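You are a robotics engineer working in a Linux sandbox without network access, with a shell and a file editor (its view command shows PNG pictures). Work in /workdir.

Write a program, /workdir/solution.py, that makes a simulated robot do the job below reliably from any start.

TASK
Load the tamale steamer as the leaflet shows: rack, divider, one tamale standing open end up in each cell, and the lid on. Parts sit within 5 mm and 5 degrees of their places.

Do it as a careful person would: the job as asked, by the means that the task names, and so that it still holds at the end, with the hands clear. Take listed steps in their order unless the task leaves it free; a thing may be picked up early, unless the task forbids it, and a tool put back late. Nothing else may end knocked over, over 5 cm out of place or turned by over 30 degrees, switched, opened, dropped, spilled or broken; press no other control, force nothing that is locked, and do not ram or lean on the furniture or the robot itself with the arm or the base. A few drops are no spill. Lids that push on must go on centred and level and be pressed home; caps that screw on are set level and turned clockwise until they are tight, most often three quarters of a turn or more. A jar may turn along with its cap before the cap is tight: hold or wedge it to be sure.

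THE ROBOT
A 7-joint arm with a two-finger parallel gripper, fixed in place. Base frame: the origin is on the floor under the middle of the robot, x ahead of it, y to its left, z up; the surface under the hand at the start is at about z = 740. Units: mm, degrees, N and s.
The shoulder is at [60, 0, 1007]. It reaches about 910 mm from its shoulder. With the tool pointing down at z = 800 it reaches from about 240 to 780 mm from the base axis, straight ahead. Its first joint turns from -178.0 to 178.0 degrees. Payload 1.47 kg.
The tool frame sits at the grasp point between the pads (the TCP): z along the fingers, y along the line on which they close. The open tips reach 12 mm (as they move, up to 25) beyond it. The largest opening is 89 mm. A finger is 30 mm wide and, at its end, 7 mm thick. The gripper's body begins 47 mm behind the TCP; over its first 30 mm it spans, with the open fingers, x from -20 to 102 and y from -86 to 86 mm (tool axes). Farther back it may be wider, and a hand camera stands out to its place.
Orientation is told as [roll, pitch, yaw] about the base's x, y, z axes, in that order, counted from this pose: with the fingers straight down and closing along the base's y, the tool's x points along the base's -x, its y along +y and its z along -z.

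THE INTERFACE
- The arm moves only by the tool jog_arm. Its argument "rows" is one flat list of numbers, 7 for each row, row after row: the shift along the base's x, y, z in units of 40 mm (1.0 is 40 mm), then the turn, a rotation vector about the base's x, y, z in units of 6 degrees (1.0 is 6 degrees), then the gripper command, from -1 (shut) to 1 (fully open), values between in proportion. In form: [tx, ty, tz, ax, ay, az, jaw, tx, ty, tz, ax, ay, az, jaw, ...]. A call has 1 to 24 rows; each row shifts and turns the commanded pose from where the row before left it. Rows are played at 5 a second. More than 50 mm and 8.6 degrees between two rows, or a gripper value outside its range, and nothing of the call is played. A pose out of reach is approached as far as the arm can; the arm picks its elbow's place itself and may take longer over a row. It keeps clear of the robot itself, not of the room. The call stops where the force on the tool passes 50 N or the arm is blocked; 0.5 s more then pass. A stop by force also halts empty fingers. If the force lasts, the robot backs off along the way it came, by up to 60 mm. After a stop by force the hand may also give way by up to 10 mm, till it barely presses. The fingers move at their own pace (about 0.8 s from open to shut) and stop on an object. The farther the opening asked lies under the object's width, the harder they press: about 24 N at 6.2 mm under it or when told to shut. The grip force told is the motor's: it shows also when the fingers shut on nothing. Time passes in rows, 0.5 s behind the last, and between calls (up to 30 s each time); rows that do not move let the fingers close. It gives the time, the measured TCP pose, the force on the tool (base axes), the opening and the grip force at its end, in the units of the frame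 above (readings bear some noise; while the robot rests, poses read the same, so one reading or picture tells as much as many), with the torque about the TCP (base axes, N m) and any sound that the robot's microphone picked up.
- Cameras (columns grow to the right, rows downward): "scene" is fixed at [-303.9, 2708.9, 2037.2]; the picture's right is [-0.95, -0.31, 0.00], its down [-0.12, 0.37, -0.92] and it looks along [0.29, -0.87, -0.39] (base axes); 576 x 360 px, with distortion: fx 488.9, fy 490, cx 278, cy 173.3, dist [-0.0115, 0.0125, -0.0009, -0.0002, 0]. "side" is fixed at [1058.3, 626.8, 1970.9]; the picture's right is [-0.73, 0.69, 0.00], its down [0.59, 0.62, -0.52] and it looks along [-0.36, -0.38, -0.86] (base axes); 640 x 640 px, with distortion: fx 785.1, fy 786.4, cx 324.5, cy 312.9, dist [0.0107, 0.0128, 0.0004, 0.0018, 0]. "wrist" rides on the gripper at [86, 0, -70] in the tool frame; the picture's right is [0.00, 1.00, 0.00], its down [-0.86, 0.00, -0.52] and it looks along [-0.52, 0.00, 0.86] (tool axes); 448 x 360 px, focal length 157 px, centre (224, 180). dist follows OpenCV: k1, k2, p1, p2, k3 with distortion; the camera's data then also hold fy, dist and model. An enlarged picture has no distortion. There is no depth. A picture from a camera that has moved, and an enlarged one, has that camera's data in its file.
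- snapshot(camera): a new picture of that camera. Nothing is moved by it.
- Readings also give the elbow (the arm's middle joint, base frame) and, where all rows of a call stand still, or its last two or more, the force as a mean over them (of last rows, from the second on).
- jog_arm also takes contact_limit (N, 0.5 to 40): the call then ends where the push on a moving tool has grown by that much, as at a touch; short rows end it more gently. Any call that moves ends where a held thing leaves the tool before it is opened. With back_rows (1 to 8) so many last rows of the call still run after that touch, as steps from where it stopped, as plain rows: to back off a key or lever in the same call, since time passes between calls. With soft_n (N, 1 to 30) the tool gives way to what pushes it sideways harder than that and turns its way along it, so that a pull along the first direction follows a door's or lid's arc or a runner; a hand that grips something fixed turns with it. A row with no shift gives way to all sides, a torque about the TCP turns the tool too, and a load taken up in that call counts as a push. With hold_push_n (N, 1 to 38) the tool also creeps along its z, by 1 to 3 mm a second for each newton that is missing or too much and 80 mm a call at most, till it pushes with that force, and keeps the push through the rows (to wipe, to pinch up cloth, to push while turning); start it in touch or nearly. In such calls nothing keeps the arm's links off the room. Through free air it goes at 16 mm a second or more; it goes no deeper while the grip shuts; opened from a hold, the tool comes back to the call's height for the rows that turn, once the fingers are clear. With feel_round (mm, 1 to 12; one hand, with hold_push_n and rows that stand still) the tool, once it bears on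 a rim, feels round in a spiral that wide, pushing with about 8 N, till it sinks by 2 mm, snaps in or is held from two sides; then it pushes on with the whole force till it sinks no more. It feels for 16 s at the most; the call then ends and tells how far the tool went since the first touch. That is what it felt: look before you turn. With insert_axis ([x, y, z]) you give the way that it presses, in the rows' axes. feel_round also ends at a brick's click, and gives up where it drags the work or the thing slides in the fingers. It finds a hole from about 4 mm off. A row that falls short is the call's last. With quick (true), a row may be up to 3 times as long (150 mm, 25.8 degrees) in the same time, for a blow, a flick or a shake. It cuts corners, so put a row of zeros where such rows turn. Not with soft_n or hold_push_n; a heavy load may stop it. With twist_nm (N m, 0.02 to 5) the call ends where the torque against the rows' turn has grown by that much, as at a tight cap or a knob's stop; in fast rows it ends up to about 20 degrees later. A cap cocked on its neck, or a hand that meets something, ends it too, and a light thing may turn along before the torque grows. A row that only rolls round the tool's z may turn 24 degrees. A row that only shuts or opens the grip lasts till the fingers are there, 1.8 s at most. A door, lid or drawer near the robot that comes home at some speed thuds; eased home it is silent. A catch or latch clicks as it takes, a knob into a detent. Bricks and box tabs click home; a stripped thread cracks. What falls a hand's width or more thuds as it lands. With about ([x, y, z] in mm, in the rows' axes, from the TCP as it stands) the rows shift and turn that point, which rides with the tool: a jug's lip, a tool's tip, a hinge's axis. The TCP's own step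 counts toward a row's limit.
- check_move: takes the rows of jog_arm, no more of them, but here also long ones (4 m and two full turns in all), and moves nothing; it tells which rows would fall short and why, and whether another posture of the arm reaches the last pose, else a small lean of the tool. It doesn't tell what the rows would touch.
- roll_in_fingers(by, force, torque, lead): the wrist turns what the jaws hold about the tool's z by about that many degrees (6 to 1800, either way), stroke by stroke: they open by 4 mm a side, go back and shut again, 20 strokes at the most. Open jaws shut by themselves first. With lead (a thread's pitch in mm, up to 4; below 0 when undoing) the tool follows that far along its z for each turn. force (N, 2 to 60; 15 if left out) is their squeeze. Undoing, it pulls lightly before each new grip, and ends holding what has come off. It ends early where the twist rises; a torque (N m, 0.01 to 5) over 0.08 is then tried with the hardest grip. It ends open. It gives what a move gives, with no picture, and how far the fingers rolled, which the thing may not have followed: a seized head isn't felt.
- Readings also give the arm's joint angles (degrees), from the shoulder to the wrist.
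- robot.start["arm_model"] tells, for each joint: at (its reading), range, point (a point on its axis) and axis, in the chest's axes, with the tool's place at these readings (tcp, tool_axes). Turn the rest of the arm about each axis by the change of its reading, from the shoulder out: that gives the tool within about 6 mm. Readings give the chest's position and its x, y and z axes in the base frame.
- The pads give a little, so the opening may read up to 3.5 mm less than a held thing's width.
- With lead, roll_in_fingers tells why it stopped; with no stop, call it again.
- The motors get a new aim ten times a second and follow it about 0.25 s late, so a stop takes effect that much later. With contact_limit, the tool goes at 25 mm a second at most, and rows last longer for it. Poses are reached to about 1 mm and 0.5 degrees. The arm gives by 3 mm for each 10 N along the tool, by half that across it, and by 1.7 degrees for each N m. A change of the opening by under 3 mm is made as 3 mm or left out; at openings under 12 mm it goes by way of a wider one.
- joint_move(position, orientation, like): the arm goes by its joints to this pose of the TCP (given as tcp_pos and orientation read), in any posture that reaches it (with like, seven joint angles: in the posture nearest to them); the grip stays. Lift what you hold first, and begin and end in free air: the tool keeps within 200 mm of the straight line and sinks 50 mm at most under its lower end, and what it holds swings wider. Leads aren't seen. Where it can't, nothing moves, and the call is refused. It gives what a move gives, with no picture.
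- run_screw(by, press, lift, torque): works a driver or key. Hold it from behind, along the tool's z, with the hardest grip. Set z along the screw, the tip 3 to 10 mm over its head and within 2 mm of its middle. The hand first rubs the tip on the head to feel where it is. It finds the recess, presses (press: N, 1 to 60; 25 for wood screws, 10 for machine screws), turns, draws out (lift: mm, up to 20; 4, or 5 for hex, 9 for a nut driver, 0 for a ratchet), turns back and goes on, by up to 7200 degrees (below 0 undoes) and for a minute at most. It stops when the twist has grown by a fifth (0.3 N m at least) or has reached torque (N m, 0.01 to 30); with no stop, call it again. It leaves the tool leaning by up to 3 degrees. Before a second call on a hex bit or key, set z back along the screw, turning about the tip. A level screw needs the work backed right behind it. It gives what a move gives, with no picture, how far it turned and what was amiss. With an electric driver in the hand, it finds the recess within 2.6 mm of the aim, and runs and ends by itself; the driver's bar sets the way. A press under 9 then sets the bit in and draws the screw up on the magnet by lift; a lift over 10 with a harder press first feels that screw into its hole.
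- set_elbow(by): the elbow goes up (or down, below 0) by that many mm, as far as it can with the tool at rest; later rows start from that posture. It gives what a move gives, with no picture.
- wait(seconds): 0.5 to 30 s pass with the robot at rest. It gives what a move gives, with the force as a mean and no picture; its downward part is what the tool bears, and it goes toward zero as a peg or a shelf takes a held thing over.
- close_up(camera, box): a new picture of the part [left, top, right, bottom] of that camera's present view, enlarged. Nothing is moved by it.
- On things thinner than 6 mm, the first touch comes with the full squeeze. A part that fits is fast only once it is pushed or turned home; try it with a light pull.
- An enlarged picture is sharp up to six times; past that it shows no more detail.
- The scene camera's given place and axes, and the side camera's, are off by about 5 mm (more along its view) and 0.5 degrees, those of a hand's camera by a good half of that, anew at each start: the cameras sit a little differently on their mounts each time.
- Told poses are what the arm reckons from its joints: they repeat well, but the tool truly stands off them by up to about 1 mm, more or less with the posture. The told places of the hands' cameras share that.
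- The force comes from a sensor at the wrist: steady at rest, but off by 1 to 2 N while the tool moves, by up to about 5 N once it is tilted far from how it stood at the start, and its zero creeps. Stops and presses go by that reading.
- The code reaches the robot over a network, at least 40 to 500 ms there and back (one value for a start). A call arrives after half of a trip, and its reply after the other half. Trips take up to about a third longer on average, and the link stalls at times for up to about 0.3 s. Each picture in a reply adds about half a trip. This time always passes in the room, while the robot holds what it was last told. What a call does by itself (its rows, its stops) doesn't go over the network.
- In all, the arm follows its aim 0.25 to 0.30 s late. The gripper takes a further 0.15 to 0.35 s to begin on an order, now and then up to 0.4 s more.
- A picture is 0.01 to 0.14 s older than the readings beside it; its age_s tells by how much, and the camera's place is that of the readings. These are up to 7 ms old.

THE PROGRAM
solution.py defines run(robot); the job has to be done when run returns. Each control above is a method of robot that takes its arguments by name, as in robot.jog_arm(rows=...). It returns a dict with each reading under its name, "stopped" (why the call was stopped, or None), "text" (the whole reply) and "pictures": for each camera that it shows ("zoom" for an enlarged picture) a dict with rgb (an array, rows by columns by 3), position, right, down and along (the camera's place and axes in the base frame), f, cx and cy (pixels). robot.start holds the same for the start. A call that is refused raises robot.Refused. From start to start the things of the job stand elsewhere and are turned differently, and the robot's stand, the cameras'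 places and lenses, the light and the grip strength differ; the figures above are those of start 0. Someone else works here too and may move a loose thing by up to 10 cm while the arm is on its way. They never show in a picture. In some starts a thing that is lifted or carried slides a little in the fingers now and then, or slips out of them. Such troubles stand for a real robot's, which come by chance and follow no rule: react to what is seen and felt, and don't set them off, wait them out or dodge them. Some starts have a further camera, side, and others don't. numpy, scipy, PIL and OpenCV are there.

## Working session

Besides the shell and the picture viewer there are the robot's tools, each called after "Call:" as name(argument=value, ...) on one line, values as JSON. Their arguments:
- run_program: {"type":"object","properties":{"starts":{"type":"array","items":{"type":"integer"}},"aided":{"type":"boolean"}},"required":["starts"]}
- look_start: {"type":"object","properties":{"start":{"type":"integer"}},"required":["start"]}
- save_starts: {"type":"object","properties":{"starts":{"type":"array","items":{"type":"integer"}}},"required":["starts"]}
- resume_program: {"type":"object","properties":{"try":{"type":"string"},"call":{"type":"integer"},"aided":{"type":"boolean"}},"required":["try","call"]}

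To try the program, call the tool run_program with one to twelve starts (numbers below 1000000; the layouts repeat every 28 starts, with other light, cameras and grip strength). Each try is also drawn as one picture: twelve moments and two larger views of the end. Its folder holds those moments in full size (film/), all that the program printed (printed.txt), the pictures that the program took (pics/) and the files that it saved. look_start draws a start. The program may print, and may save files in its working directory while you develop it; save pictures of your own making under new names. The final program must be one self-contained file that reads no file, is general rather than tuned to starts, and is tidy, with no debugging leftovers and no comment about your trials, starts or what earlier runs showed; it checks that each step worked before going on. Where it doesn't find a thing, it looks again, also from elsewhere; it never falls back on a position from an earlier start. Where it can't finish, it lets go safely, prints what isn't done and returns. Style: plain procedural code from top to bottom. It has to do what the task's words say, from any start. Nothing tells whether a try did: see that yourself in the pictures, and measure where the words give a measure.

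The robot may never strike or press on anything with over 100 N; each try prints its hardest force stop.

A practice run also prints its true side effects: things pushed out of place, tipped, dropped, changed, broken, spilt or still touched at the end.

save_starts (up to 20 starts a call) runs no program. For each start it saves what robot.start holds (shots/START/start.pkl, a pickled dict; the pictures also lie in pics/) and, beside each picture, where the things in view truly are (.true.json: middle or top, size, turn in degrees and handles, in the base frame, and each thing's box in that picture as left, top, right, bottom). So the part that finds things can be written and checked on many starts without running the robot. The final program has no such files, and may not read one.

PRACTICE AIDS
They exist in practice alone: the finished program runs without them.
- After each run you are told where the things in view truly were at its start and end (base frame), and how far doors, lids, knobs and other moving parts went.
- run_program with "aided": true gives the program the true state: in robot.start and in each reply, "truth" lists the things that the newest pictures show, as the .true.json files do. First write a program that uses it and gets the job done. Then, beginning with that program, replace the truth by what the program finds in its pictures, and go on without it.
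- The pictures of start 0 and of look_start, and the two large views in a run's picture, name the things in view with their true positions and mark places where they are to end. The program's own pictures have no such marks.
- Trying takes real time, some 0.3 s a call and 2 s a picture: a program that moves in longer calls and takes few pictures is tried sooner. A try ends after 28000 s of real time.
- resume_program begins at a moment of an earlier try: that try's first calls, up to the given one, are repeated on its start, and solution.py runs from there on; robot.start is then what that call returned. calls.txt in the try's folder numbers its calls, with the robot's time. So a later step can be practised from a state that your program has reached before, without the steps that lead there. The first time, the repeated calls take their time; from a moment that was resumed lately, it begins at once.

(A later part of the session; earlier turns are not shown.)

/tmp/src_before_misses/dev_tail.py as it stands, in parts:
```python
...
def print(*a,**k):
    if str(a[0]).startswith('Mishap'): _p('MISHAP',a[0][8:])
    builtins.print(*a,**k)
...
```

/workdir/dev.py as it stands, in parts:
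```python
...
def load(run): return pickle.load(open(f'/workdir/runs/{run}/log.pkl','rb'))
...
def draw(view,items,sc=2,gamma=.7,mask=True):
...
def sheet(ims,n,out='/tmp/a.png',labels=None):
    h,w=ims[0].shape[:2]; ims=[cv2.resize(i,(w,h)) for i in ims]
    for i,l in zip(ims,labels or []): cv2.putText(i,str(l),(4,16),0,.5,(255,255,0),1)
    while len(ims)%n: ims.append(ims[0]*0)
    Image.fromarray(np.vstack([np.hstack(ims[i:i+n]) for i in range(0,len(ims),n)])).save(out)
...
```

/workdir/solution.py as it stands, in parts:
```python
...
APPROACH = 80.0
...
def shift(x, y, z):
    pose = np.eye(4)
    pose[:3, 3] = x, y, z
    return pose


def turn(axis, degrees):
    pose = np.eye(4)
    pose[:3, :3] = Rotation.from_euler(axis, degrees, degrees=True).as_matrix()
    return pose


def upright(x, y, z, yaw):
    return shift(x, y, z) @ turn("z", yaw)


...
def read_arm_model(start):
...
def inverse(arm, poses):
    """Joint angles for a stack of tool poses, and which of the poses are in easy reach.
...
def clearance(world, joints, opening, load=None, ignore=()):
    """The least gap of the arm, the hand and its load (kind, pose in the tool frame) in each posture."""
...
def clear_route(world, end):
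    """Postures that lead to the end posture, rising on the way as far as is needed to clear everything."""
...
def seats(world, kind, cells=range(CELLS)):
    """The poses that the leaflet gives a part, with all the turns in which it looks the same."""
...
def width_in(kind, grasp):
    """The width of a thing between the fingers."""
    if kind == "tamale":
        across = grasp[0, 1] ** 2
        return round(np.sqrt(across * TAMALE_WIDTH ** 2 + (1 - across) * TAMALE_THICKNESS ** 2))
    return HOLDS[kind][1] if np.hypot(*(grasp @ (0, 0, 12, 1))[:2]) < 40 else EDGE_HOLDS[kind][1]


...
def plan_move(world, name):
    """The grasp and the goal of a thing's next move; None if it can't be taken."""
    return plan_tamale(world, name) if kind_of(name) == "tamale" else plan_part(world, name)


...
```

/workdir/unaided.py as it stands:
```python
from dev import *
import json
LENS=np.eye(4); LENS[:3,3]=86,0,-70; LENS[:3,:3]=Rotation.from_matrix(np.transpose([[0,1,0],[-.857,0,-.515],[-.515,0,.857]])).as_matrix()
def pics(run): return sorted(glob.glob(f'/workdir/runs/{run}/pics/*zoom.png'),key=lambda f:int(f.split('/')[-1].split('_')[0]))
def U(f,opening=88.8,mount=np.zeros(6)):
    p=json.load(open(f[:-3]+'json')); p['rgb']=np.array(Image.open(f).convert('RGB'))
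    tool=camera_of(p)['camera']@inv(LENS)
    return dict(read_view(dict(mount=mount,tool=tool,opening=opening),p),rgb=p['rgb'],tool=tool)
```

Call:
run_program(starts=[208,209,210,211,212,213,214,215,216,217,218,219])

```text
start 208: the program ran to its end; ended at 1110 s after 723 calls; force stops 0; side effects: none; picture: runs/039_start208/film.png
truly, at the start (base frame, mm): steamer pot middle [517.0, -40.0, 819.0], turned -3.0 degrees; steamer rack middle [428.0, -328.0, 814.0], turned -88.0 degrees; steamer divider middle [626.0, -325.0, 796.0], turned 180.0 degrees; husk tamale middle [492.0, 380.0, 768.0], turned -94.0 degrees; husk tamale middle [486.0, 302.0, 768.0], turned -94.0 degrees; husk tamale middle [481.0, 225.0, 768.0], turned -94.0 degrees; husk tamale middle [475.0, 147.0, 768.0], turned -94.0 degrees; husk tamale middle [636.0, 331.0, 768.0], turned -94.0 degrees; husk tamale middle [631.0, 253.0, 768.0], turned -94.0 degrees; husk tamale middle [625.0, 175.0, 768.0], turned -94.0 degrees; steamer lid middle [665.0, -551.0, 766.0], turned -17.0 degrees; tamale board middle [558.0, 258.0, 746.0], turned -94.0 degrees
truly, at the end (base frame, mm): steamer pot middle [517.0, -40.0, 819.0], turned -3.0 degrees; steamer lid middle [517.0, -39.0, 916.0], turned 20.0 degrees
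Mishap: the rack is not where it should be.
Mishap: the tamale slipped out of the fingers.
Mishap: the tamale slipped out of the fingers.
Mishap: the tamale slipped out of the fingers.
Mishap: the tamale slipped out of the fingers.
The steamer is loaded.

start 209: the program ran to its end; ended at 1934 s after 1315 calls; force stops 0; side effects: none; picture: runs/039_start209/film.png
truly, at the start (base frame, mm): steamer pot middle [516.0, 47.0, 819.0], turned 1.0 degrees; steamer rack middle [435.0, -202.0, 814.0], turned -88.0 degrees; steamer divider middle [647.0, -167.0, 796.0], turned -99.0 degrees; husk tamale middle [426.0, 485.0, 768.0], turned -77.0 degrees; husk tamale middle [444.0, 409.0, 768.0], turned -77.0 degrees; husk tamale middle [461.0, 333.0, 768.0], turned -77.0 degrees; husk tamale middle [478.0, 257.0, 768.0], turned -77.0 degrees; husk tamale middle [579.0, 480.0, 768.0], turned -77.0 degrees; husk tamale middle [597.0, 404.0, 768.0], turned -77.0 degrees; husk tamale middle [614.0, 328.0, 768.0], turned -77.0 degrees; steamer lid middle [614.0, -459.0, 766.0], turned -57.0 degrees
truly, at the end (base frame, mm): steamer pot middle [516.0, 47.0, 819.0], turned 1.0 degrees; steamer rack middle [517.0, 48.0, 818.0], turned 1.0 degrees; steamer divider middle [514.0, 51.0, 826.0], turned -51.0 degrees; husk tamale middle [458.0, 75.0, 827.0], turned 155.0 degrees; husk tamale middle [501.0, 111.0, 827.0], turned 104.0 degrees; husk tamale middle [556.0, 99.0, 827.0], turned 52.0 degrees; husk tamale middle [580.0, 48.0, 827.0], turned 1.0 degrees; husk tamale middle [559.0, 170.0, 757.0], turned 80.0 degrees; husk tamale middle [502.0, -15.0, 827.0], turned -101.0 degrees; husk tamale middle [458.0, 20.0, 827.0], turned -153.0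 degrees; steamer lid middle [614.0, -459.0, 766.0], turned -57.0 degrees; tamale board middle [525.0, 388.0, 746.0], turned -77.0 degrees; steamer leaflet middle [857.0, 345.0, 873.0], turned -93.0 degrees
Mishap: the arm was stopped on its way.
Mishap: the tamale slipped out of the fingers.
Mishap: there is no clear way for the arm.
Mishap: there is no clear way for the arm.
Mishap: there is no clear way for the arm.
Mishap: there is no clear way for the arm.
Mishap: there is no clear way for the arm.
Mishap: there is no clear way for the arm.
Mishap: there is no clear way for the arm.
Mishap: there is no clear way for the arm.
Mishap: there is no clear way for the arm.
Mishap: there is no clear way for the arm.
Mishap: there is no clear way for the arm.
Mishap: there is no clear way for the arm.
Mishap: there is no clear way for the arm.
Mishap: there is no clear way for the arm.
Mishap: there is no clear way for the arm.
Mishap: there is no clear way for the arm.
Mishap: there is no clear way for the arm.
Mishap: there is no clear way for the arm.
Mishap: there is no clear way for the arm.
Mishap: there is no clear way for the arm.
Mishap: there is no clear way for the arm.
Mishap: there is no clear way for the arm.
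Mishap: there is no clear way for the arm.
Mishap: there is no clear way for the arm.
Mishap: there is no clear way for the arm.
Mishap: there is no clear way for the arm.
Mishap: there is no clear way for the arm.
Mishap: there is no clear way for the arm.
Stopped, as it went wrong too often. Not done: tamales, lid.

start 210: the program ran to its end; ended at 2440 s after 1378 calls; force stops 0; side effects: none; picture: runs/039_start210/film.png
truly, at the start (base frame, mm): steamer pot middle [449.0, 30.0, 819.0], turned 8.0 degrees; steamer rack middle [392.0, -200.0, 814.0], turned -88.0 degrees; steamer divider middle [596.0, -223.0, 796.0], turned -91.0 degrees; husk tamale middle [446.0, 449.0, 768.0], turned -90.0 degrees; husk tamale middle [446.0, 371.0, 768.0], turned -90.0 degrees; husk tamale middle [446.0, 293.0, 768.0], turned -90.0 degrees; husk tamale middle [446.0, 215.0, 768.0], turned -90.0 degrees; husk tamale middle [594.0, 410.0, 768.0], turned -90.0 degrees; husk tamale middle [594.0, 332.0, 768.0], turned -90.0 degrees; husk tamale middle [594.0, 254.0, 768.0], turned -90.0 degrees; steamer lid middle [495.0, -477.0, 766.0], turned 120.0 degrees
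truly, at the end (base frame, mm): steamer pot middle [449.0, 30.0, 819.0], turned 8.0 degrees; steamer rack middle [450.0, 30.0, 818.0], turned 8.0 degrees; steamer divider middle [447.0, 33.0, 826.0], turned -44.0 degrees; husk tamale middle [427.0, 91.0, 827.0], turned 111.0 degrees; husk tamale middle [513.0, 144.0, 756.0], turned 82.0 degrees; husk tamale middle [482.0, 86.0, 827.0], turned 59.0 degrees; husk tamale middle [513.0, 39.0, 827.0], turned 7.0 degrees; husk tamale middle [442.0, -34.0, 827.0], turned -96.0 degrees; husk tamale middle [396.0, -4.0, 827.0], turned -147.0 degrees; husk tamale middle [389.0, 49.0, 827.0], turned 162.0 degrees; steamer lid middle [495.0, -477.0, 766.0], turned 120.0 degrees; tamale board middle [521.0, 332.0, 746.0], turned -90.0 degrees
Mishap: the divider slipped out of the fingers.
Mishap: the tamale slipped out of the fingers.
Mishap: the tamale slipped out of the fingers.
Mishap: the arm was stopped on its way.
Mishap: there is no clear way for the arm.
Mishap: there is no clear way for the arm.
Mishap: there is no clear way for the arm.
Mishap: there is no clear way for the arm.
Mishap: there is no clear way for the arm.
Mishap: there is no clear way for the arm.
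Mishap: there is no clear way for the arm.
Mishap: there is no clear way for the arm.
Mishap: there is no clear way for the arm.
Mishap: there is no clear way for the arm.
Mishap: there is no clear way for the arm.
Mishap: there is no clear way for the arm.
Mishap: there is no clear way for the arm.
Mishap: there is no clear way for the arm.
Mishap: there is no clear way for the arm.
Mishap: there is no clear way for the arm.
Mishap: there is no clear way for the arm.
Mishap: there is no clear way for the arm.
Mishap: there is no clear way for the arm.
Mishap: there is no clear way for the arm.
Mishap: there is no clear way for the arm.
Mishap: there is no clear way for the arm.
Mishap: there is no clear way for the arm.
Mishap: there is no clear way for the arm.
Mishap: there is no clear way for the arm.
Mishap: there is no clear way for the arm.
Mishap: there is no clear way for the arm.
Stopped, as it went wrong too often. Not done: tamales, lid.

start 211: the program ran to its end; ended at 1392 s after 905 calls; force stops 0; side effects: none; picture: runs/039_start211/film.png
truly, at the start (base frame, mm): steamer pot middle [540.0, 46.0, 819.0], turned 5.0 degrees; steamer rack middle [432.0, -173.0, 814.0], turned -91.0 degrees; steamer divider middle [673.0, -176.0, 796.0], turned -88.0 degrees; husk tamale middle [462.0, 452.0, 768.0], turned -84.0 degrees; husk tamale middle [470.0, 375.0, 768.0], turned -84.0 degrees; husk tamale middle [478.0, 297.0, 768.0], turned -84.0 degrees; husk tamale middle [486.0, 219.0, 768.0], turned -84.0 degrees; husk tamale middle [614.0, 428.0, 768.0], turned -84.0 degrees; husk tamale middle [621.0, 351.0, 768.0], turned -84.0 degrees; husk tamale middle [629.0, 273.0, 768.0], turned -84.0 degrees; steamer lid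 middle [597.0, -405.0, 766.0], turned 166.0 degrees; tamale board middle [549.0, 343.0, 746.0], turned -84.0 degrees
truly, at the end (base frame, mm): steamer pot middle [540.0, 46.0, 819.0], turned 5.0 degrees; steamer lid middle [540.0, 47.0, 916.0], turned -145.0 degrees
Mishap: the tamale slipped out of the fingers.
Mishap: the tamale slipped out of the fingers.
Mishap: the tamale has moved.
Mishap: the tamale slipped out of the fingers.
Mishap: the tamale slipped out of the fingers.
Mishap: the tamale slipped out of the fingers.
Mishap: the tamale slipped out of the fingers.
The steamer is loaded.

start 212: the program ran to its end; ended at 859 s after 566 calls; force stops 0; side effects: none; picture: runs/039_start212/film.png
truly, at the start (base frame, mm): steamer pot middle [542.0, -39.0, 819.0], turned -10.0 degrees; steamer rack middle [472.0, -280.0, 814.0], turned -91.0 degrees; steamer divider middle [694.0, -286.0, 796.0], turned 103.0 degrees; husk tamale middle [493.0, 404.0, 768.0], turned -86.0 degrees; husk tamale middle [499.0, 326.0, 768.0], turned -86.0 degrees; husk tamale middle [504.0, 249.0, 768.0], turned -86.0 degrees; husk tamale middle [510.0, 171.0, 768.0], turned -86.0 degrees; husk tamale middle [644.0, 376.0, 768.0], turned -86.0 degrees; husk tamale middle [649.0, 298.0, 768.0], turned -86.0 degrees; husk tamale middle [655.0, 220.0, 768.0], turned -86.0 degrees; steamer lid middle [675.0, -503.0, 766.0], turned 91.0 degrees
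truly, at the end (base frame, mm): steamer pot middle [542.0, -39.0, 819.0], turned -10.0 degrees; steamer lid middle [542.0, -39.0, 916.0], turned 124.0 degrees
Mishap: the tamale is not where it should be.
The steamer is loaded.

start 213: the program ran to its end; ended at 950 s after 517 calls; force stops 0; side effects: none; picture: runs/039_start213/film.png
truly, at the start (base frame, mm): steamer pot middle [503.0, 50.0, 819.0], turned 7.0 degrees; steamer rack middle [394.0, -176.0, 814.0], turned -92.0 degrees; steamer divider middle [699.0, -193.0, 796.0], turned 25.0 degrees; husk tamale middle [374.0, 468.0, 768.0], turned -85.0 degrees; husk tamale middle [380.0, 390.0, 768.0], turned -85.0 degrees; husk tamale middle [387.0, 313.0, 768.0], turned -85.0 degrees; husk tamale middle [394.0, 235.0, 768.0], turned -85.0 degrees; husk tamale middle [525.0, 442.0, 768.0], turned -85.0 degrees; husk tamale middle [531.0, 364.0, 768.0], turned -85.0 degrees; husk tamale middle [538.0, 286.0, 768.0], turned -85.0 degrees; steamer lid middle [404.0, -415.0, 766.0], turned -19.0 degrees
truly, at the end (base frame, mm): steamer pot middle [503.0, 50.0, 819.0], turned 7.0 degrees; steamer lid middle [503.0, 50.0, 916.0], turned 33.0 degrees; steamer leaflet middle [790.0, 235.0, 873.0], turned -81.0 degrees
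Mishap: the divider is not where it should be.
The steamer is loaded.

start 214: the program ran to its end; ended at 946 s after 528 calls; force stops 0; side effects: none; picture: runs/039_start214/film.png
truly, at the start (base frame, mm): steamer pot middle [538.0, 86.0, 819.0], turned -5.0 degrees; steamer rack middle [429.0, -126.0, 814.0], turned -90.0 degrees; steamer divider middle [648.0, -133.0, 796.0], turned -90.0 degrees; husk tamale middle [481.0, 519.0, 768.0], turned -97.0 degrees; husk tamale middle [472.0, 442.0, 768.0], turned -97.0 degrees; husk tamale middle [463.0, 364.0, 768.0], turned -97.0 degrees; husk tamale middle [454.0, 287.0, 768.0], turned -97.0 degrees; husk tamale middle [624.0, 463.0, 768.0], turned -97.0 degrees; husk tamale middle [614.0, 386.0, 768.0], turned -97.0 degrees; husk tamale middle [605.0, 308.0, 768.0], turned -97.0 degrees; steamer lid middle [529.0, -345.0, 766.0], turned 94.0 degrees
truly, at the end (base frame, mm): steamer pot middle [538.0, 86.0, 819.0], turned -5.0 degrees; steamer lid middle [537.0, 87.0, 916.0], turned 138.0 degrees
The steamer is loaded.

start 215: the program ran to its end; ended at 1051 s after 627 calls; force stops 0; side effects: none; picture: runs/039_start215/film.png
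truly, at the start (base frame, mm): steamer pot middle [618.0, 64.0, 819.0], turned 4.0 degrees; steamer rack middle [498.0, -193.0, 814.0], turned -93.0 degrees; steamer divider middle [732.0, -190.0, 796.0], turned -21.0 degrees; husk tamale middle [474.0, 364.0, 768.0], turned -96.0 degrees; husk tamale middle [466.0, 287.0, 768.0], turned -96.0 degrees; husk tamale middle [635.0, 464.0, 768.0], turned -96.0 degrees; husk tamale middle [626.0, 386.0, 768.0], turned -96.0 degrees; husk tamale middle [617.0, 309.0, 768.0], turned -96.0 degrees; steamer lid middle [527.0, -444.0, 766.0], turned -84.0 degrees
truly, at the end (base frame, mm): steamer pot middle [618.0, 64.0, 819.0], turned 4.0 degrees; steamer lid middle [618.0, 63.0, 916.0], turned -30.0 degrees; steamer leaflet middle [927.0, 241.0, 873.0], turned -97.0 degrees
Mishap: the tamale is not where it should be.
The steamer is loaded.

start 216: the program ran to its end; ended at 1228 s after 734 calls; force stops 0; side effects: none; picture: runs/039_start216/film.png
truly, at the start (base frame, mm): steamer pot middle [568.0, 10.0, 819.0], turned 7.0 degrees; steamer rack middle [463.0, -253.0, 814.0], turned -92.0 degrees; steamer divider middle [718.0, -229.0, 796.0], turned -104.0 degrees; husk tamale middle [486.0, 437.0, 768.0], turned -89.0 degrees; husk tamale middle [488.0, 359.0, 768.0], turned -89.0 degrees; husk tamale middle [489.0, 281.0, 768.0], turned -89.0 degrees; husk tamale middle [490.0, 203.0, 768.0], turned -89.0 degrees; husk tamale middle [635.0, 400.0, 768.0], turned -89.0 degrees; husk tamale middle [636.0, 322.0, 768.0], turned -89.0 degrees; husk tamale middle [638.0, 244.0, 768.0], turned -89.0 degrees; steamer lid middle [552.0, -514.0, 766.0], turned -138.0 degrees
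truly, at the end (base frame, mm): steamer pot middle [568.0, 10.0, 819.0], turned 7.0 degrees; steamer lid middle [567.0, 9.0, 916.0], turned -90.0 degrees
Mishap: the tamale slipped out of the fingers.
Mishap: the tamale slipped out of the fingers.
Mishap: the tamale slipped out of the fingers.
Mishap: the tamale slipped out of the fingers.
The steamer is loaded.

start 217: the program ran to its end; ended at 1018 s after 580 calls; force stops 0; side effects: none; picture: runs/039_start217/film.png
truly, at the start (base frame, mm): steamer pot middle [483.0, 197.0, 819.0], turned 0.0 degrees; steamer rack middle [378.0, -68.0, 814.0], turned -86.0 degrees; husk tamale middle [383.0, 599.0, 768.0], turned -88.0 degrees; husk tamale middle [386.0, 521.0, 768.0], turned -88.0 degrees; husk tamale middle [388.0, 443.0, 768.0], turned -88.0 degrees; husk tamale middle [391.0, 365.0, 768.0], turned -88.0 degrees; husk tamale middle [533.0, 565.0, 768.0], turned -88.0 degrees; husk tamale middle [535.0, 487.0, 768.0], turned -88.0 degrees; husk tamale middle [537.0, 409.0, 768.0], turned -88.0 degrees; steamer lid middle [644.0, -230.0, 766.0], turned 172.0 degrees
truly, at the end (base frame, mm): steamer pot middle [483.0, 197.0, 819.0], turned 0.0 degrees; steamer lid middle [483.0, 198.0, 916.0], turned -133.0 degrees
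Mishap: the tamale slipped out of the fingers.
The steamer is loaded.

start 218: the program ran to its end; ended at 929 s after 568 calls; force stops 0; side effects: none; picture: runs/039_start218/film.png
truly, at the start (base frame, mm): steamer pot middle [576.0, 92.0, 819.0], turned 7.0 degrees; steamer rack middle [477.0, -151.0, 814.0], turned -90.0 degrees; steamer divider middle [676.0, -138.0, 796.0], turned -90.0 degrees; husk tamale middle [503.0, 510.0, 768.0], turned -92.0 degrees; husk tamale middle [501.0, 432.0, 768.0], turned -92.0 degrees; husk tamale middle [499.0, 354.0, 768.0], turned -92.0 degrees; husk tamale middle [497.0, 276.0, 768.0], turned -92.0 degrees; husk tamale middle [650.0, 467.0, 768.0], turned -92.0 degrees; husk tamale middle [648.0, 389.0, 768.0], turned -92.0 degrees; husk tamale middle [646.0, 311.0, 768.0], turned -92.0 degrees; steamer lid middle [701.0, -383.0, 766.0], turned 9.0 degrees; tamale board middle [575.0, 391.0, 746.0], turned -92.0 degrees
truly, at the end (base frame, mm): steamer pot middle [576.0, 92.0, 819.0], turned 7.0 degrees; steamer lid middle [575.0, 92.0, 916.0], turned 46.0 degrees
The steamer is loaded.

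start 219: the program ran to its end; ended at 782 s after 495 calls; force stops 0; side effects: none; picture: runs/039_start219/film.png
truly, at the start (base frame, mm): steamer pot middle [535.0, 27.0, 819.0], turned 3.0 degrees; steamer rack middle [448.0, -220.0, 814.0], turned -82.0 degrees; steamer divider middle [668.0, -241.0, 796.0], turned -5.0 degrees; husk tamale middle [441.0, 429.0, 768.0], turned -91.0 degrees; husk tamale middle [440.0, 351.0, 768.0], turned -91.0 degrees; husk tamale middle [439.0, 273.0, 768.0], turned -91.0 degrees; husk tamale middle [438.0, 195.0, 768.0], turned -91.0 degrees; husk tamale middle [588.0, 389.0, 768.0], turned -91.0 degrees; husk tamale middle [587.0, 311.0, 768.0], turned -91.0 degrees; husk tamale middle [587.0, 233.0, 768.0], turned -91.0 degrees; steamer lid middle [453.0, -486.0, 766.0], turned -107.0 degrees
truly, at the end (base frame, mm): steamer pot middle [535.0, 27.0, 819.0], turned 3.0 degrees; steamer lid middle [535.0, 26.0, 916.0], turned -55.0 degrees
The steamer is loaded.
```

```bash
cd /workdir && cmp solution.py /tmp/final_v2.py && echo same; for k in 209 210; do tail -42 runs/039_start$k/calls.txt | awk '{printf "%s ", substr($4,1,2)}'; echo; done
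cat > /tmp/r1.py <<'EOF'
import sys; sys.path.insert(0,'/workdir')
from check import *
import dev
CASES={209:(13,upright(516,47,740,1),upright(525,388,740,13),(559,170,757,80),upright(857,345,740,-3)@shift(-96.5,0,0),upright(614,-459,740,0)),
       210:(0,upright(449,30,740,8),upright(521,332,740,0),(513,144,756,82),upright(742,251,740,3),upright(495,-477,740,0))}
def world_of(k):
    s,pot,board,(x,y,z,yaw),leaf,lid=CASES[k]; st=pickle.load(open(f'/workdir/shots/{s}/start.pkl','rb'))
    W={'arm':read_arm_model(st),'things':{'pot':pot,'board':board,'leaflet':leaf,'lid':lid},'held':None,'stuck':False,'misses':[],'opening':88.8,'packed':['rack','divider']}
    W['things']['rack']=seats(W,'rack')[0]; W['things']['divider']=seats(W,'divider')[0]
    for c in range(6): W['things'][f'tamale {c}']=seats(W,'tamale',[c])[0]
    W['things']['tamale 9']=upright(x,y,z,yaw)@turn('x',-90); return W
if __name__=='__main__':
  ims=[]
  for k in CASES:
    W=world_of(k); fs=pics(f'039_start{k}'); ims+=[draw(U(f),[('tamale',W['things']['tamale 9'])],1,mask=False) for f in fs[-5:-2]]
    t=U(fs[-1])['tool']; W['joints']=inverse(W['arm'],[t])[0][0]
    c=plan_move(W,'tamale 9'); tool=W['things']['tamale 9']@c[0]; a=tool@shift(0,0,-APPROACH); end=inverse(W['arm'],[a])[0][0]
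    print(k,'last',np.round(t[:3,3]),np.round(W['joints']),'approach',np.round(a[:3,3]),np.round(a[:3,2],2),np.round(end),'w',width_in('tamale',c[0]))
    for o in (88.8,77,62,52.5):
        W['opening']=o
        try: r=len(clear_route(W,end))
        except Mishap as m: r=m
        print('  opening',o,'gap',np.round(clearance(W,end[None],o),1),r)
  sheet(ims,3)
EOF
export OMP_NUM_THREADS=1 OPENBLAS_NUM_THREADS=1; python3 /tmp/r1.py
```

```text
same
jo jo jo cl jo jo jo jo jo jo cl jo jo jo jo jo cl jo jo cl jo cl jo jo cl jo jo jo cl jo jo jo jo jo jo cl jo jo jo cl jo jo 
jo jo jo jo jo jo cl jo jo jo jo jo jo cl jo jo jo jo jo jo cl jo jo cl jo cl jo jo cl jo jo jo cl jo jo jo jo jo jo cl jo jo 
209 last [581.  50. 952.] [  5.  11.   0. 106.   0.  63.  -1.] approach [629. 174. 849.] [-0.37 -0.1  -0.93] [17. 54.  0. 54.  0. 94. 29.] w 47
  opening 88.8 gap [22.2] there is no clear way for the arm
  opening 77 gap [25.5] 3
  opening 62 gap [29.] 3
  opening 52.5 gap [29.7] 3Traceback (most recent call last):
  File "/tmp/r1.py", line 17, in <module>
    c=plan_move(W,'tamale 9'); tool=W['things']['tamale 9']@c[0]; a=tool@shift(0,0,-APPROACH); end=inverse(W['arm'],[a])[0][0]
                                                            ~^^^
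TypeError: 'NoneType' object is not subscriptable
```

View /tmp/a.png

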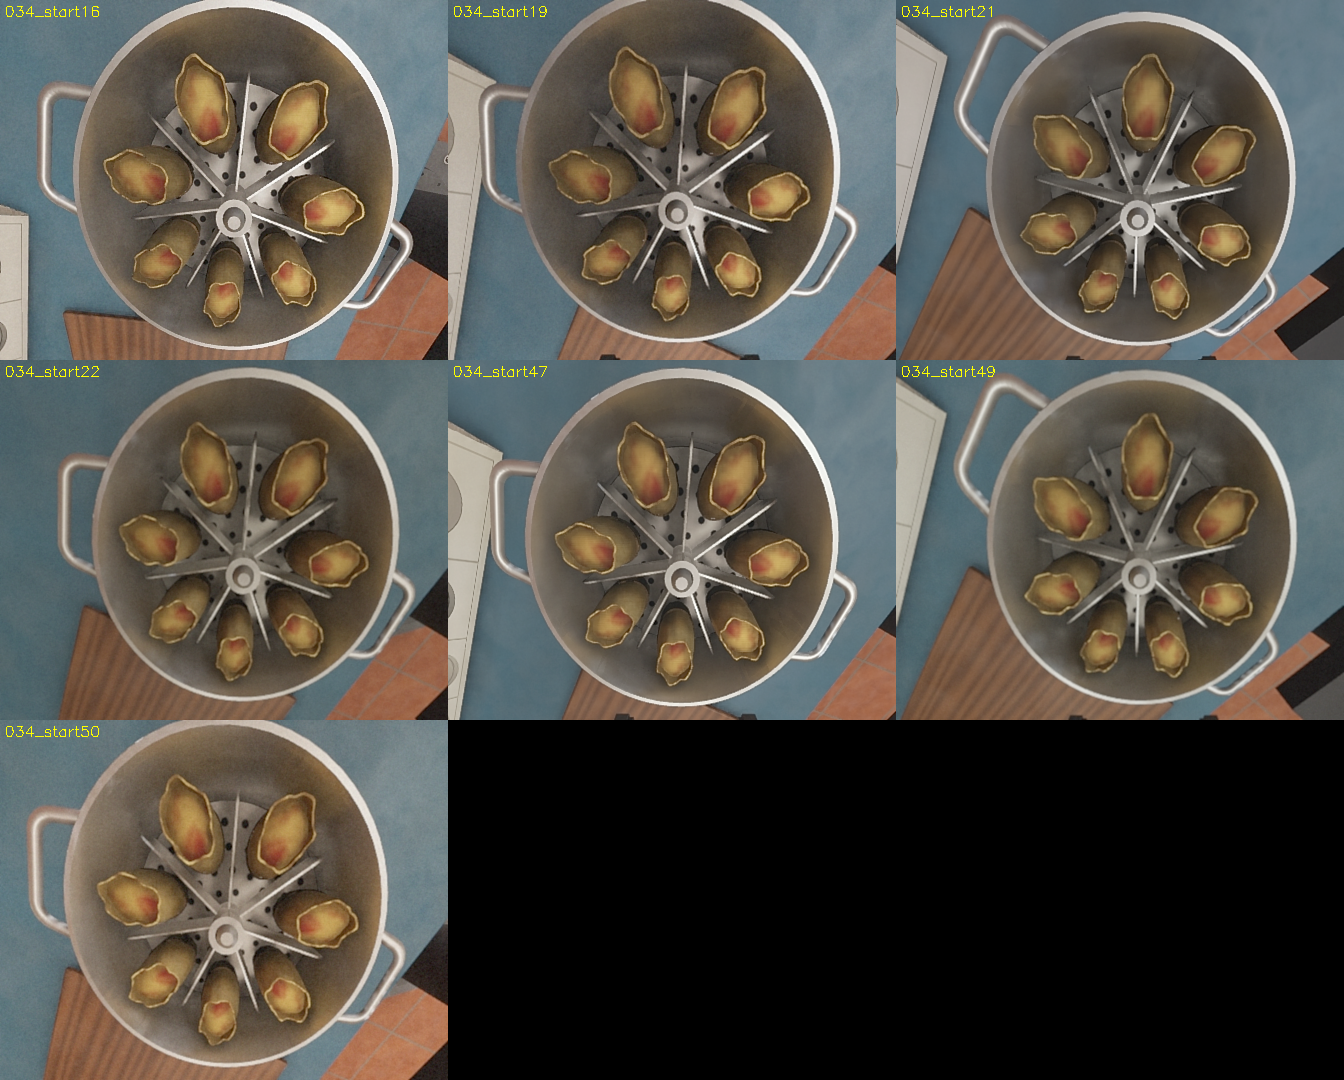

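```bash
cd /workdir; ls; cat src/20_arm.py
```

```text
__pycache__
cases.pkl
cases.py
check.py
clr.py
dev.py
ed.py
exp.py
fit_tamale.py
kin.py
lib0.py
m2.py
m3.py
m4.py
meas.py
mk.sh
pics
pm.py
runs
shots
solution.py
src
src_old
start0
tcases.pkl
tcases.py
te.sh
texp.py
tm.sh
tq.sh
tr.sh
tt.sh
unaided.py
viz
# ---------------------------------------------------------------- the arm's kinematics

def read_arm_model(start):
    model = start["arm_model"]
    chest = np.eye(4)
    chest[:3, :3] = np.transpose(start["chest axes"])
    chest[:3, 3] = start["chest position"]
    axes = np.array(model["axis"]) @ chest[:3, :3].T
    tool = np.eye(4)
    tool[:3, :3] = Rotation.from_matrix(np.transpose(model["tool_axes"])).as_matrix()
    tool[:3, 3] = model["tcp"]
    return {"at": np.array(model["at"]), "range": np.array(model["range"]), "tool": chest @ tool,
            "points": apply(chest, np.array(model["point"])),
            "axes": axes / np.linalg.norm(axes, axis=1, keepdims=True)}


def forward(arm, joints):
    """Tool poses, and a point and the direction of each joint's axis, for n x 7 joint angles."""
    chain = np.tile(np.eye(4), (len(joints), 1, 1))
    points, axes = [], []
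    for point, axis, angle in zip(arm["points"], arm["axes"], np.radians(joints - arm["at"]).T):
        points.append(chain[:, :3, :3] @ point + chain[:, :3, 3])
        axes.append(chain[:, :3, :3] @ axis)
        link = np.tile(np.eye(4), (len(joints), 1, 1))
        link[:, :3, :3] = Rotation.from_rotvec(angle[:, None] * axis).as_matrix()
        link[:, :3, 3] = point - link[:, :3, :3] @ point
        chain = chain @ link
    return chain @ arm["tool"], np.stack(points, 1), np.stack(axes, 1)


def inverse(arm, poses):
    """Joint angles for a stack of tool poses, and which of the poses are in easy reach.

    The elbow stays up and the wrist is bent so that its bulk lies above the tool's axis.
    """
    poses = np.array(poses)
    wrist = poses[:, :3, 3] - 250 * poses[:, :3, 2] - arm["points"][0]
    joints = np.tile([0.0, 25.0, 0.0, 90.0, 0.0, 70.0, 0.0], (len(poses), 1))
    joints[:, 0] = heading(wrist.T)
    for joint, column in ((4, 2), (6, 0)):
        tools, _, axes = forward(arm, joints)
        axis, have, want = axes[:, joint], tools[:, :3, column], poses[:, :3, column]
        along = (have * axis).sum(1) * (want * axis).sum(1)
        joints[:, joint] = np.degrees(np.arctan2((np.cross(have, want) * axis).sum(1), (have * want).sum(1) - along))
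    free = [0, 1, 3, 4, 5, 6]
    for _ in range(25):
        tools, points, axes = forward(arm, joints)
        twist = Rotation.from_matrix(poses[:, :3, :3] @ np.swapaxes(tools[:, :3, :3], 1, 2)).as_rotvec()
        error = np.hstack([(poses[:, :3, 3] - tools[:, :3, 3]) / 300, twist])
        columns = np.concatenate([np.cross(axes, tools[:, None, :3, 3] - points) / 300, axes], 2)[:, free]
        step = np.linalg.solve(columns @ np.swapaxes(columns, 1, 2) + 1e-3 * np.eye(6), columns @ error[..., None])
        step = np.degrees(step[..., 0])
        joints[:, free] += step / np.maximum(1, np.abs(step).max(1, keepdims=True) / 25)
        joints = np.clip(wrap(joints), [-120, -45, 0, 36, -180, 15, -180], [120, 105, 0, 162, 180, 140, 180])
    inside = ((joints > arm["range"][:, 0] + 6) & (joints < arm["range"][:, 1] - 6)).all(1)
    return joints, inside & (np.linalg.norm(error, axis=1) < 2e-3)


# ---------------------------------------------------------------- clearance

def tip_reach(opening):
    """How far the fingertips stand out beyond the TCP."""
    return np.interp(opening, [0, 35, 47, 62, 75, FULL_OPENING], [25, 25, 23.5, 21, 17, 12])


def hand_spheres(opening):
    """Spheres (x, y, z, radius; tool frame) that cover the fingers, the gripper's body and the camera."""
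    tip, half = tip_reach(opening), opening / 2
    apex = np.interp(opening, [0, 35, 62, FULL_OPENING], [50, 62, 72, 80])
    spheres = [(0, 0, -150, 40), (0, 0, -190, 42), (0, 0, -235, 44), (-42, 0, -104, 27), (90, 0, -78, 21),
               (55, 0, -105, 10)]
    for side in (-1, 1):
        spheres += [(x, side * (half + 3.5), tip - back, 3.5) for x in (-12, 0, 12) for back in (3.5, 15, 28)]
        spheres += [(0, side * (half + 6), tip - back, 8) for back in (18, 30)]
        spheres += [(x, side * (half + 10), tip - 47, 8) for x in (-7, 7)]
        spheres += [(0, side * (apex + half + 10) / 2, tip - 63, 10), (0, side * apex, tip - 80, 10),
                    (0, side * 28, -70, 27), (0, side * 22, -110, 33), (0, side * 45, -160, 12)]
    return np.array(spheres + [(0, 0, -70, 25)], float)


def load_spheres(kind):
    """Spheres that cover a carried thing, in its own frame."""
    if kind == "tamale":
        return np.array([(x, 0, z, 16.5) for x in (-7, 7) for z in (-40, -20, 0, 20, 40)])
    radius, top = {"rack": (RACK_RADIUS, RACK_DECK), "divider": (VANE_RADIUS, VANE_HEIGHT),
                   "lid": (LID_RADIUS, LID_EDGE)}[kind]
    count = CELLS if kind == "divider" else 24
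    rings = [circle(r, z, count) for r in (radius - 5, radius / 2) for z in (5, top / 2, top - 5)]
    centres = np.vstack([*rings, circle(BLOCKS[kind][-1][3] - 5, BLOCKS[kind][-1][5] - 5, 6)])
    return np.column_stack([centres, np.full(len(centres), 5.0)])


def underside(kind, pose):
    """The height of a thing's lowest point."""
    spheres = load_spheres(kind)
    return (apply(pose, spheres[:, :3])[:, 2] - spheres[:, 3]).min()


# Blocks that cover each thing, in its own frame: x, half length, half width, rounding, bottom, top, wall.
BLOCKS = {
    "pot": [(0, 0, 0, POT_RADIUS, 0, POT_HEIGHT, POT_RADIUS - POT_BORE),
            (-112, 8, 27, 9, 130, 146, np.inf), (112, 8, 27, 9, 130, 146, np.inf)],
    "rack": [(0, 0, 0, RACK_RADIUS, 0, RACK_DECK, np.inf), (0, 0, 0, POST_RADIUS, 0, RACK_HEIGHT, np.inf)],
    "divider": [(0, 0, 0, VANE_RADIUS, 0, VANE_HEIGHT, np.inf), (0, 0, 0, TUBE_RADIUS, 0, TUBE_HEIGHT, np.inf)],
    "lid": [(0, 0, 0, LID_RADIUS, 0, 18, np.inf), (0, 0, 0, 55, 0, 27, np.inf),
            (0, 0, 0, KNOB_RADIUS, 0, LID_HEIGHT, np.inf)],
    "tamale": [(0, 7, 0, 16.5, -57, 20, np.inf), (0, 8, 0, 14.5, 20, 58, np.inf)],
    "board": [(0, BOARD_HALF_X, BOARD_HALF_Y, 0, 0, BOARD_HEIGHT, np.inf)],
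    "leaflet": [(LEAFLET_DEPTH * k / 8 + 30, 30, LEAFLET_HALF_WIDTH, 0, 0, LEAFLET_HEIGHT * (k + 1) / 8, np.inf)
                for k in range(8)]}


def kind_of(name):
    return name.split()[0]


def gap_to_things(world, centres, radii, ignore=()):
    """For each set of spheres (centres: n x m x 3), the least gap to the table and the things on it.

    When nothing else helps, tamales count as a little thinner, since they give way to a finger.
    """
    gap = centres[..., 2] - (0 if "table" in ignore else TABLE_Z)
    for name, pose in world["things"].items():
        if name in ignore:
            continue
        x, y, z = np.moveaxis(apply(inv(pose), centres), -1, 0)
        give = 5 if world["stuck"] and kind_of(name) == "tamale" else 0
        for middle, length, width, rounding, bottom, top, wall in BLOCKS[kind_of(name)]:
            along, across = np.abs(x - middle) - length, np.abs(y) - width
            side = np.hypot(np.maximum(along, 0), np.maximum(across, 0)) + np.minimum(np.maximum(along, across), 0)
            side, end = np.maximum(side - rounding, rounding - side - wall), np.maximum(z - top, bottom - z)
            outside = np.hypot(np.maximum(side, 0), np.maximum(end, 0))
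            gap = np.minimum(gap, give + outside + np.minimum(np.maximum(side, end), 0))
    return (gap - radii).min(-1)


def clearance(world, joints, opening, load=None, ignore=()):
    """The least gap of the arm, the hand and its load (kind, pose in the tool frame) in each posture."""
    tools, points, axes = forward(world["arm"], joints)
    spheres = hand_spheres(opening)
    if load:
        carried = load_spheres(load[0])
        spheres = np.vstack([spheres, np.column_stack([apply(load[1], carried[:, :3]), carried[:, 3]])])
    elbow, wrist = points[:, 3], points[:, 4]
    links = [wrist, wrist + 55 * axes[:, 5], wrist - 55 * axes[:, 5], wrist - 90 * axes[:, 4],
             wrist - 180 * axes[:, 4], (elbow + wrist) / 2, elbow]
    centres = np.concatenate([apply(tools, spheres[:, :3]), np.stack(links, 1)], 1)
    return gap_to_things(world, centres, np.r_[spheres[:, 3], 50, 46, 46, 60, 55, 55, 70], ignore)


def room(world, poses, opening, ignore=()):
    """The clearance at each of the tool poses; -inf where one is out of reach."""
    gaps = np.full(len(poses), -np.inf)
    if len(poses):
        joints, reached = inverse(world["arm"], poses)
        if reached.any():
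            gaps[reached] = clearance(world, joints[reached], opening, ignore=ignore)
    return gaps


# ---------------------------------------------------------------- moving

def note(world, reply, aim=None):
    """Keeps the robot's newest readings and the pose that it is told to hold. Tells whether it was stopped."""
    world["tool"] = shift(*reply["tcp_pos"]) @ turn("xyz", reply["orientation"]) @ np.diag([-1.0, 1.0, -1.0, 1.0])
    world["joints"] = np.array(reply["joint angles"])
    world["opening"], world["grip force"] = reply["grip_width"], reply["finger_force"]
    stopped = reply.get("stopped") or ""
    world["aim"] = world["tool"] if aim is None or stopped else aim
    if world["held"]:
        kind = kind_of(world["held"])
        shut = world["opening"] < world["width"] - 7 or "left the tool" in stopped
        if world["grip force"] < 1 if kind == "tamale" else shut:
            world["held"] = None
            raise Mishap(f"the {kind} slipped out of the fingers")
    return bool(stopped)


def jog(world, goal, step=30.0, **options):
    """Moves the tool straight to a pose, step mm a row. Tells whether it was stopped on the way."""
    way = goal[:3, 3] - world["aim"][:3, 3]
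    twist = Rotation.from_matrix(goal[:3, :3] @ world["aim"][:3, :3].T).as_rotvec(degrees=True)
    count = int(max(1, np.ceil(np.linalg.norm(way) / step), np.ceil(np.linalg.norm(twist) / 5)))
    row = [*(way / count / 40).tolist(), *(twist / count / 6).tolist(), world["jaw"]]
    for done in range(0, count, 24):
        if note(world, world["robot"].jog_arm(rows=row * min(24, count - done), **options), goal):
            return True
    return False


def set_opening(world, opening):
    world["jaw"] = float(np.clip(2 * opening / FULL_OPENING - 1, -1, 1))
    note(world, world["robot"].jog_arm(rows=[0, 0, 0, 0, 0, 0, world["jaw"]] * 3), world["aim"])


def subdivided(route, most):
    """The postures that follow the first of a route, with more between them where a joint turns over most degrees."""
    return np.vstack([np.linspace(a, b, 2 + int(np.abs(b - a).max() / most))[1:] for a, b in zip(route, route[1:])])


def clear_route(world, end):
    """Postures that lead to the end posture, rising on the way as far as is needed to clear everything."""
    start, load = world["joints"], world["held"] and (kind_of(world["held"]), world["grip"])
    gaps = clearance(world, np.array([start, end]), world["opening"], load)
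    if gaps[1] < -8:
        raise Mishap("there is no room for the hand")
    least = min(20, gaps.min() - max(2, gaps.min() / 3))
    lifts = [(a, b) for a in range(0, 41, 5) for b in range(0, 41, 5)]
    for lift in sorted(lifts, key=lambda lift: sum(lift) + max(lift)):
        vias = [joints + by * np.array([0, -1, 0, 0, 0, np.cos(np.radians(joints[4])), 0])
                for joints, by in zip((start, end), lift) if by]
        route = [start, *vias, end]
        if clearance(world, subdivided(route, 1.5), world["opening"], load).min() >= least:
            return subdivided(route, 30)
    raise Mishap("there is no clear way for the arm")


def travel(world, goal):
    """Takes the tool to a pose through free air: straight if it is near, else by the joints."""
    distance, angle = mismatch(goal, world["aim"])
    if distance < 25 and angle < 12:
        stopped = distance + angle > 0.3 and jog(world, goal, 8)
    else:
        (end,), (reached,) = inverse(world["arm"], [goal])
        if not reached:
            raise Mishap("a place is out of the arm's reach")
        route, stopped = clear_route(world, end), False
        for joints, pose in zip(route, [*forward(world["arm"], route)[0][:-1], goal]):
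            angles = Rotation.from_matrix(pose[:3, :3] @ np.diag([-1.0, 1.0, -1.0])).as_euler("xyz", degrees=True)
            stopped = stopped or note(world, world["robot"].joint_move(
                position=pose[:3, 3].tolist(), orientation=angles.tolist(), like=joints.tolist()), pose)
    if stopped:
        raise Mishap("the arm was stopped on its way")
```

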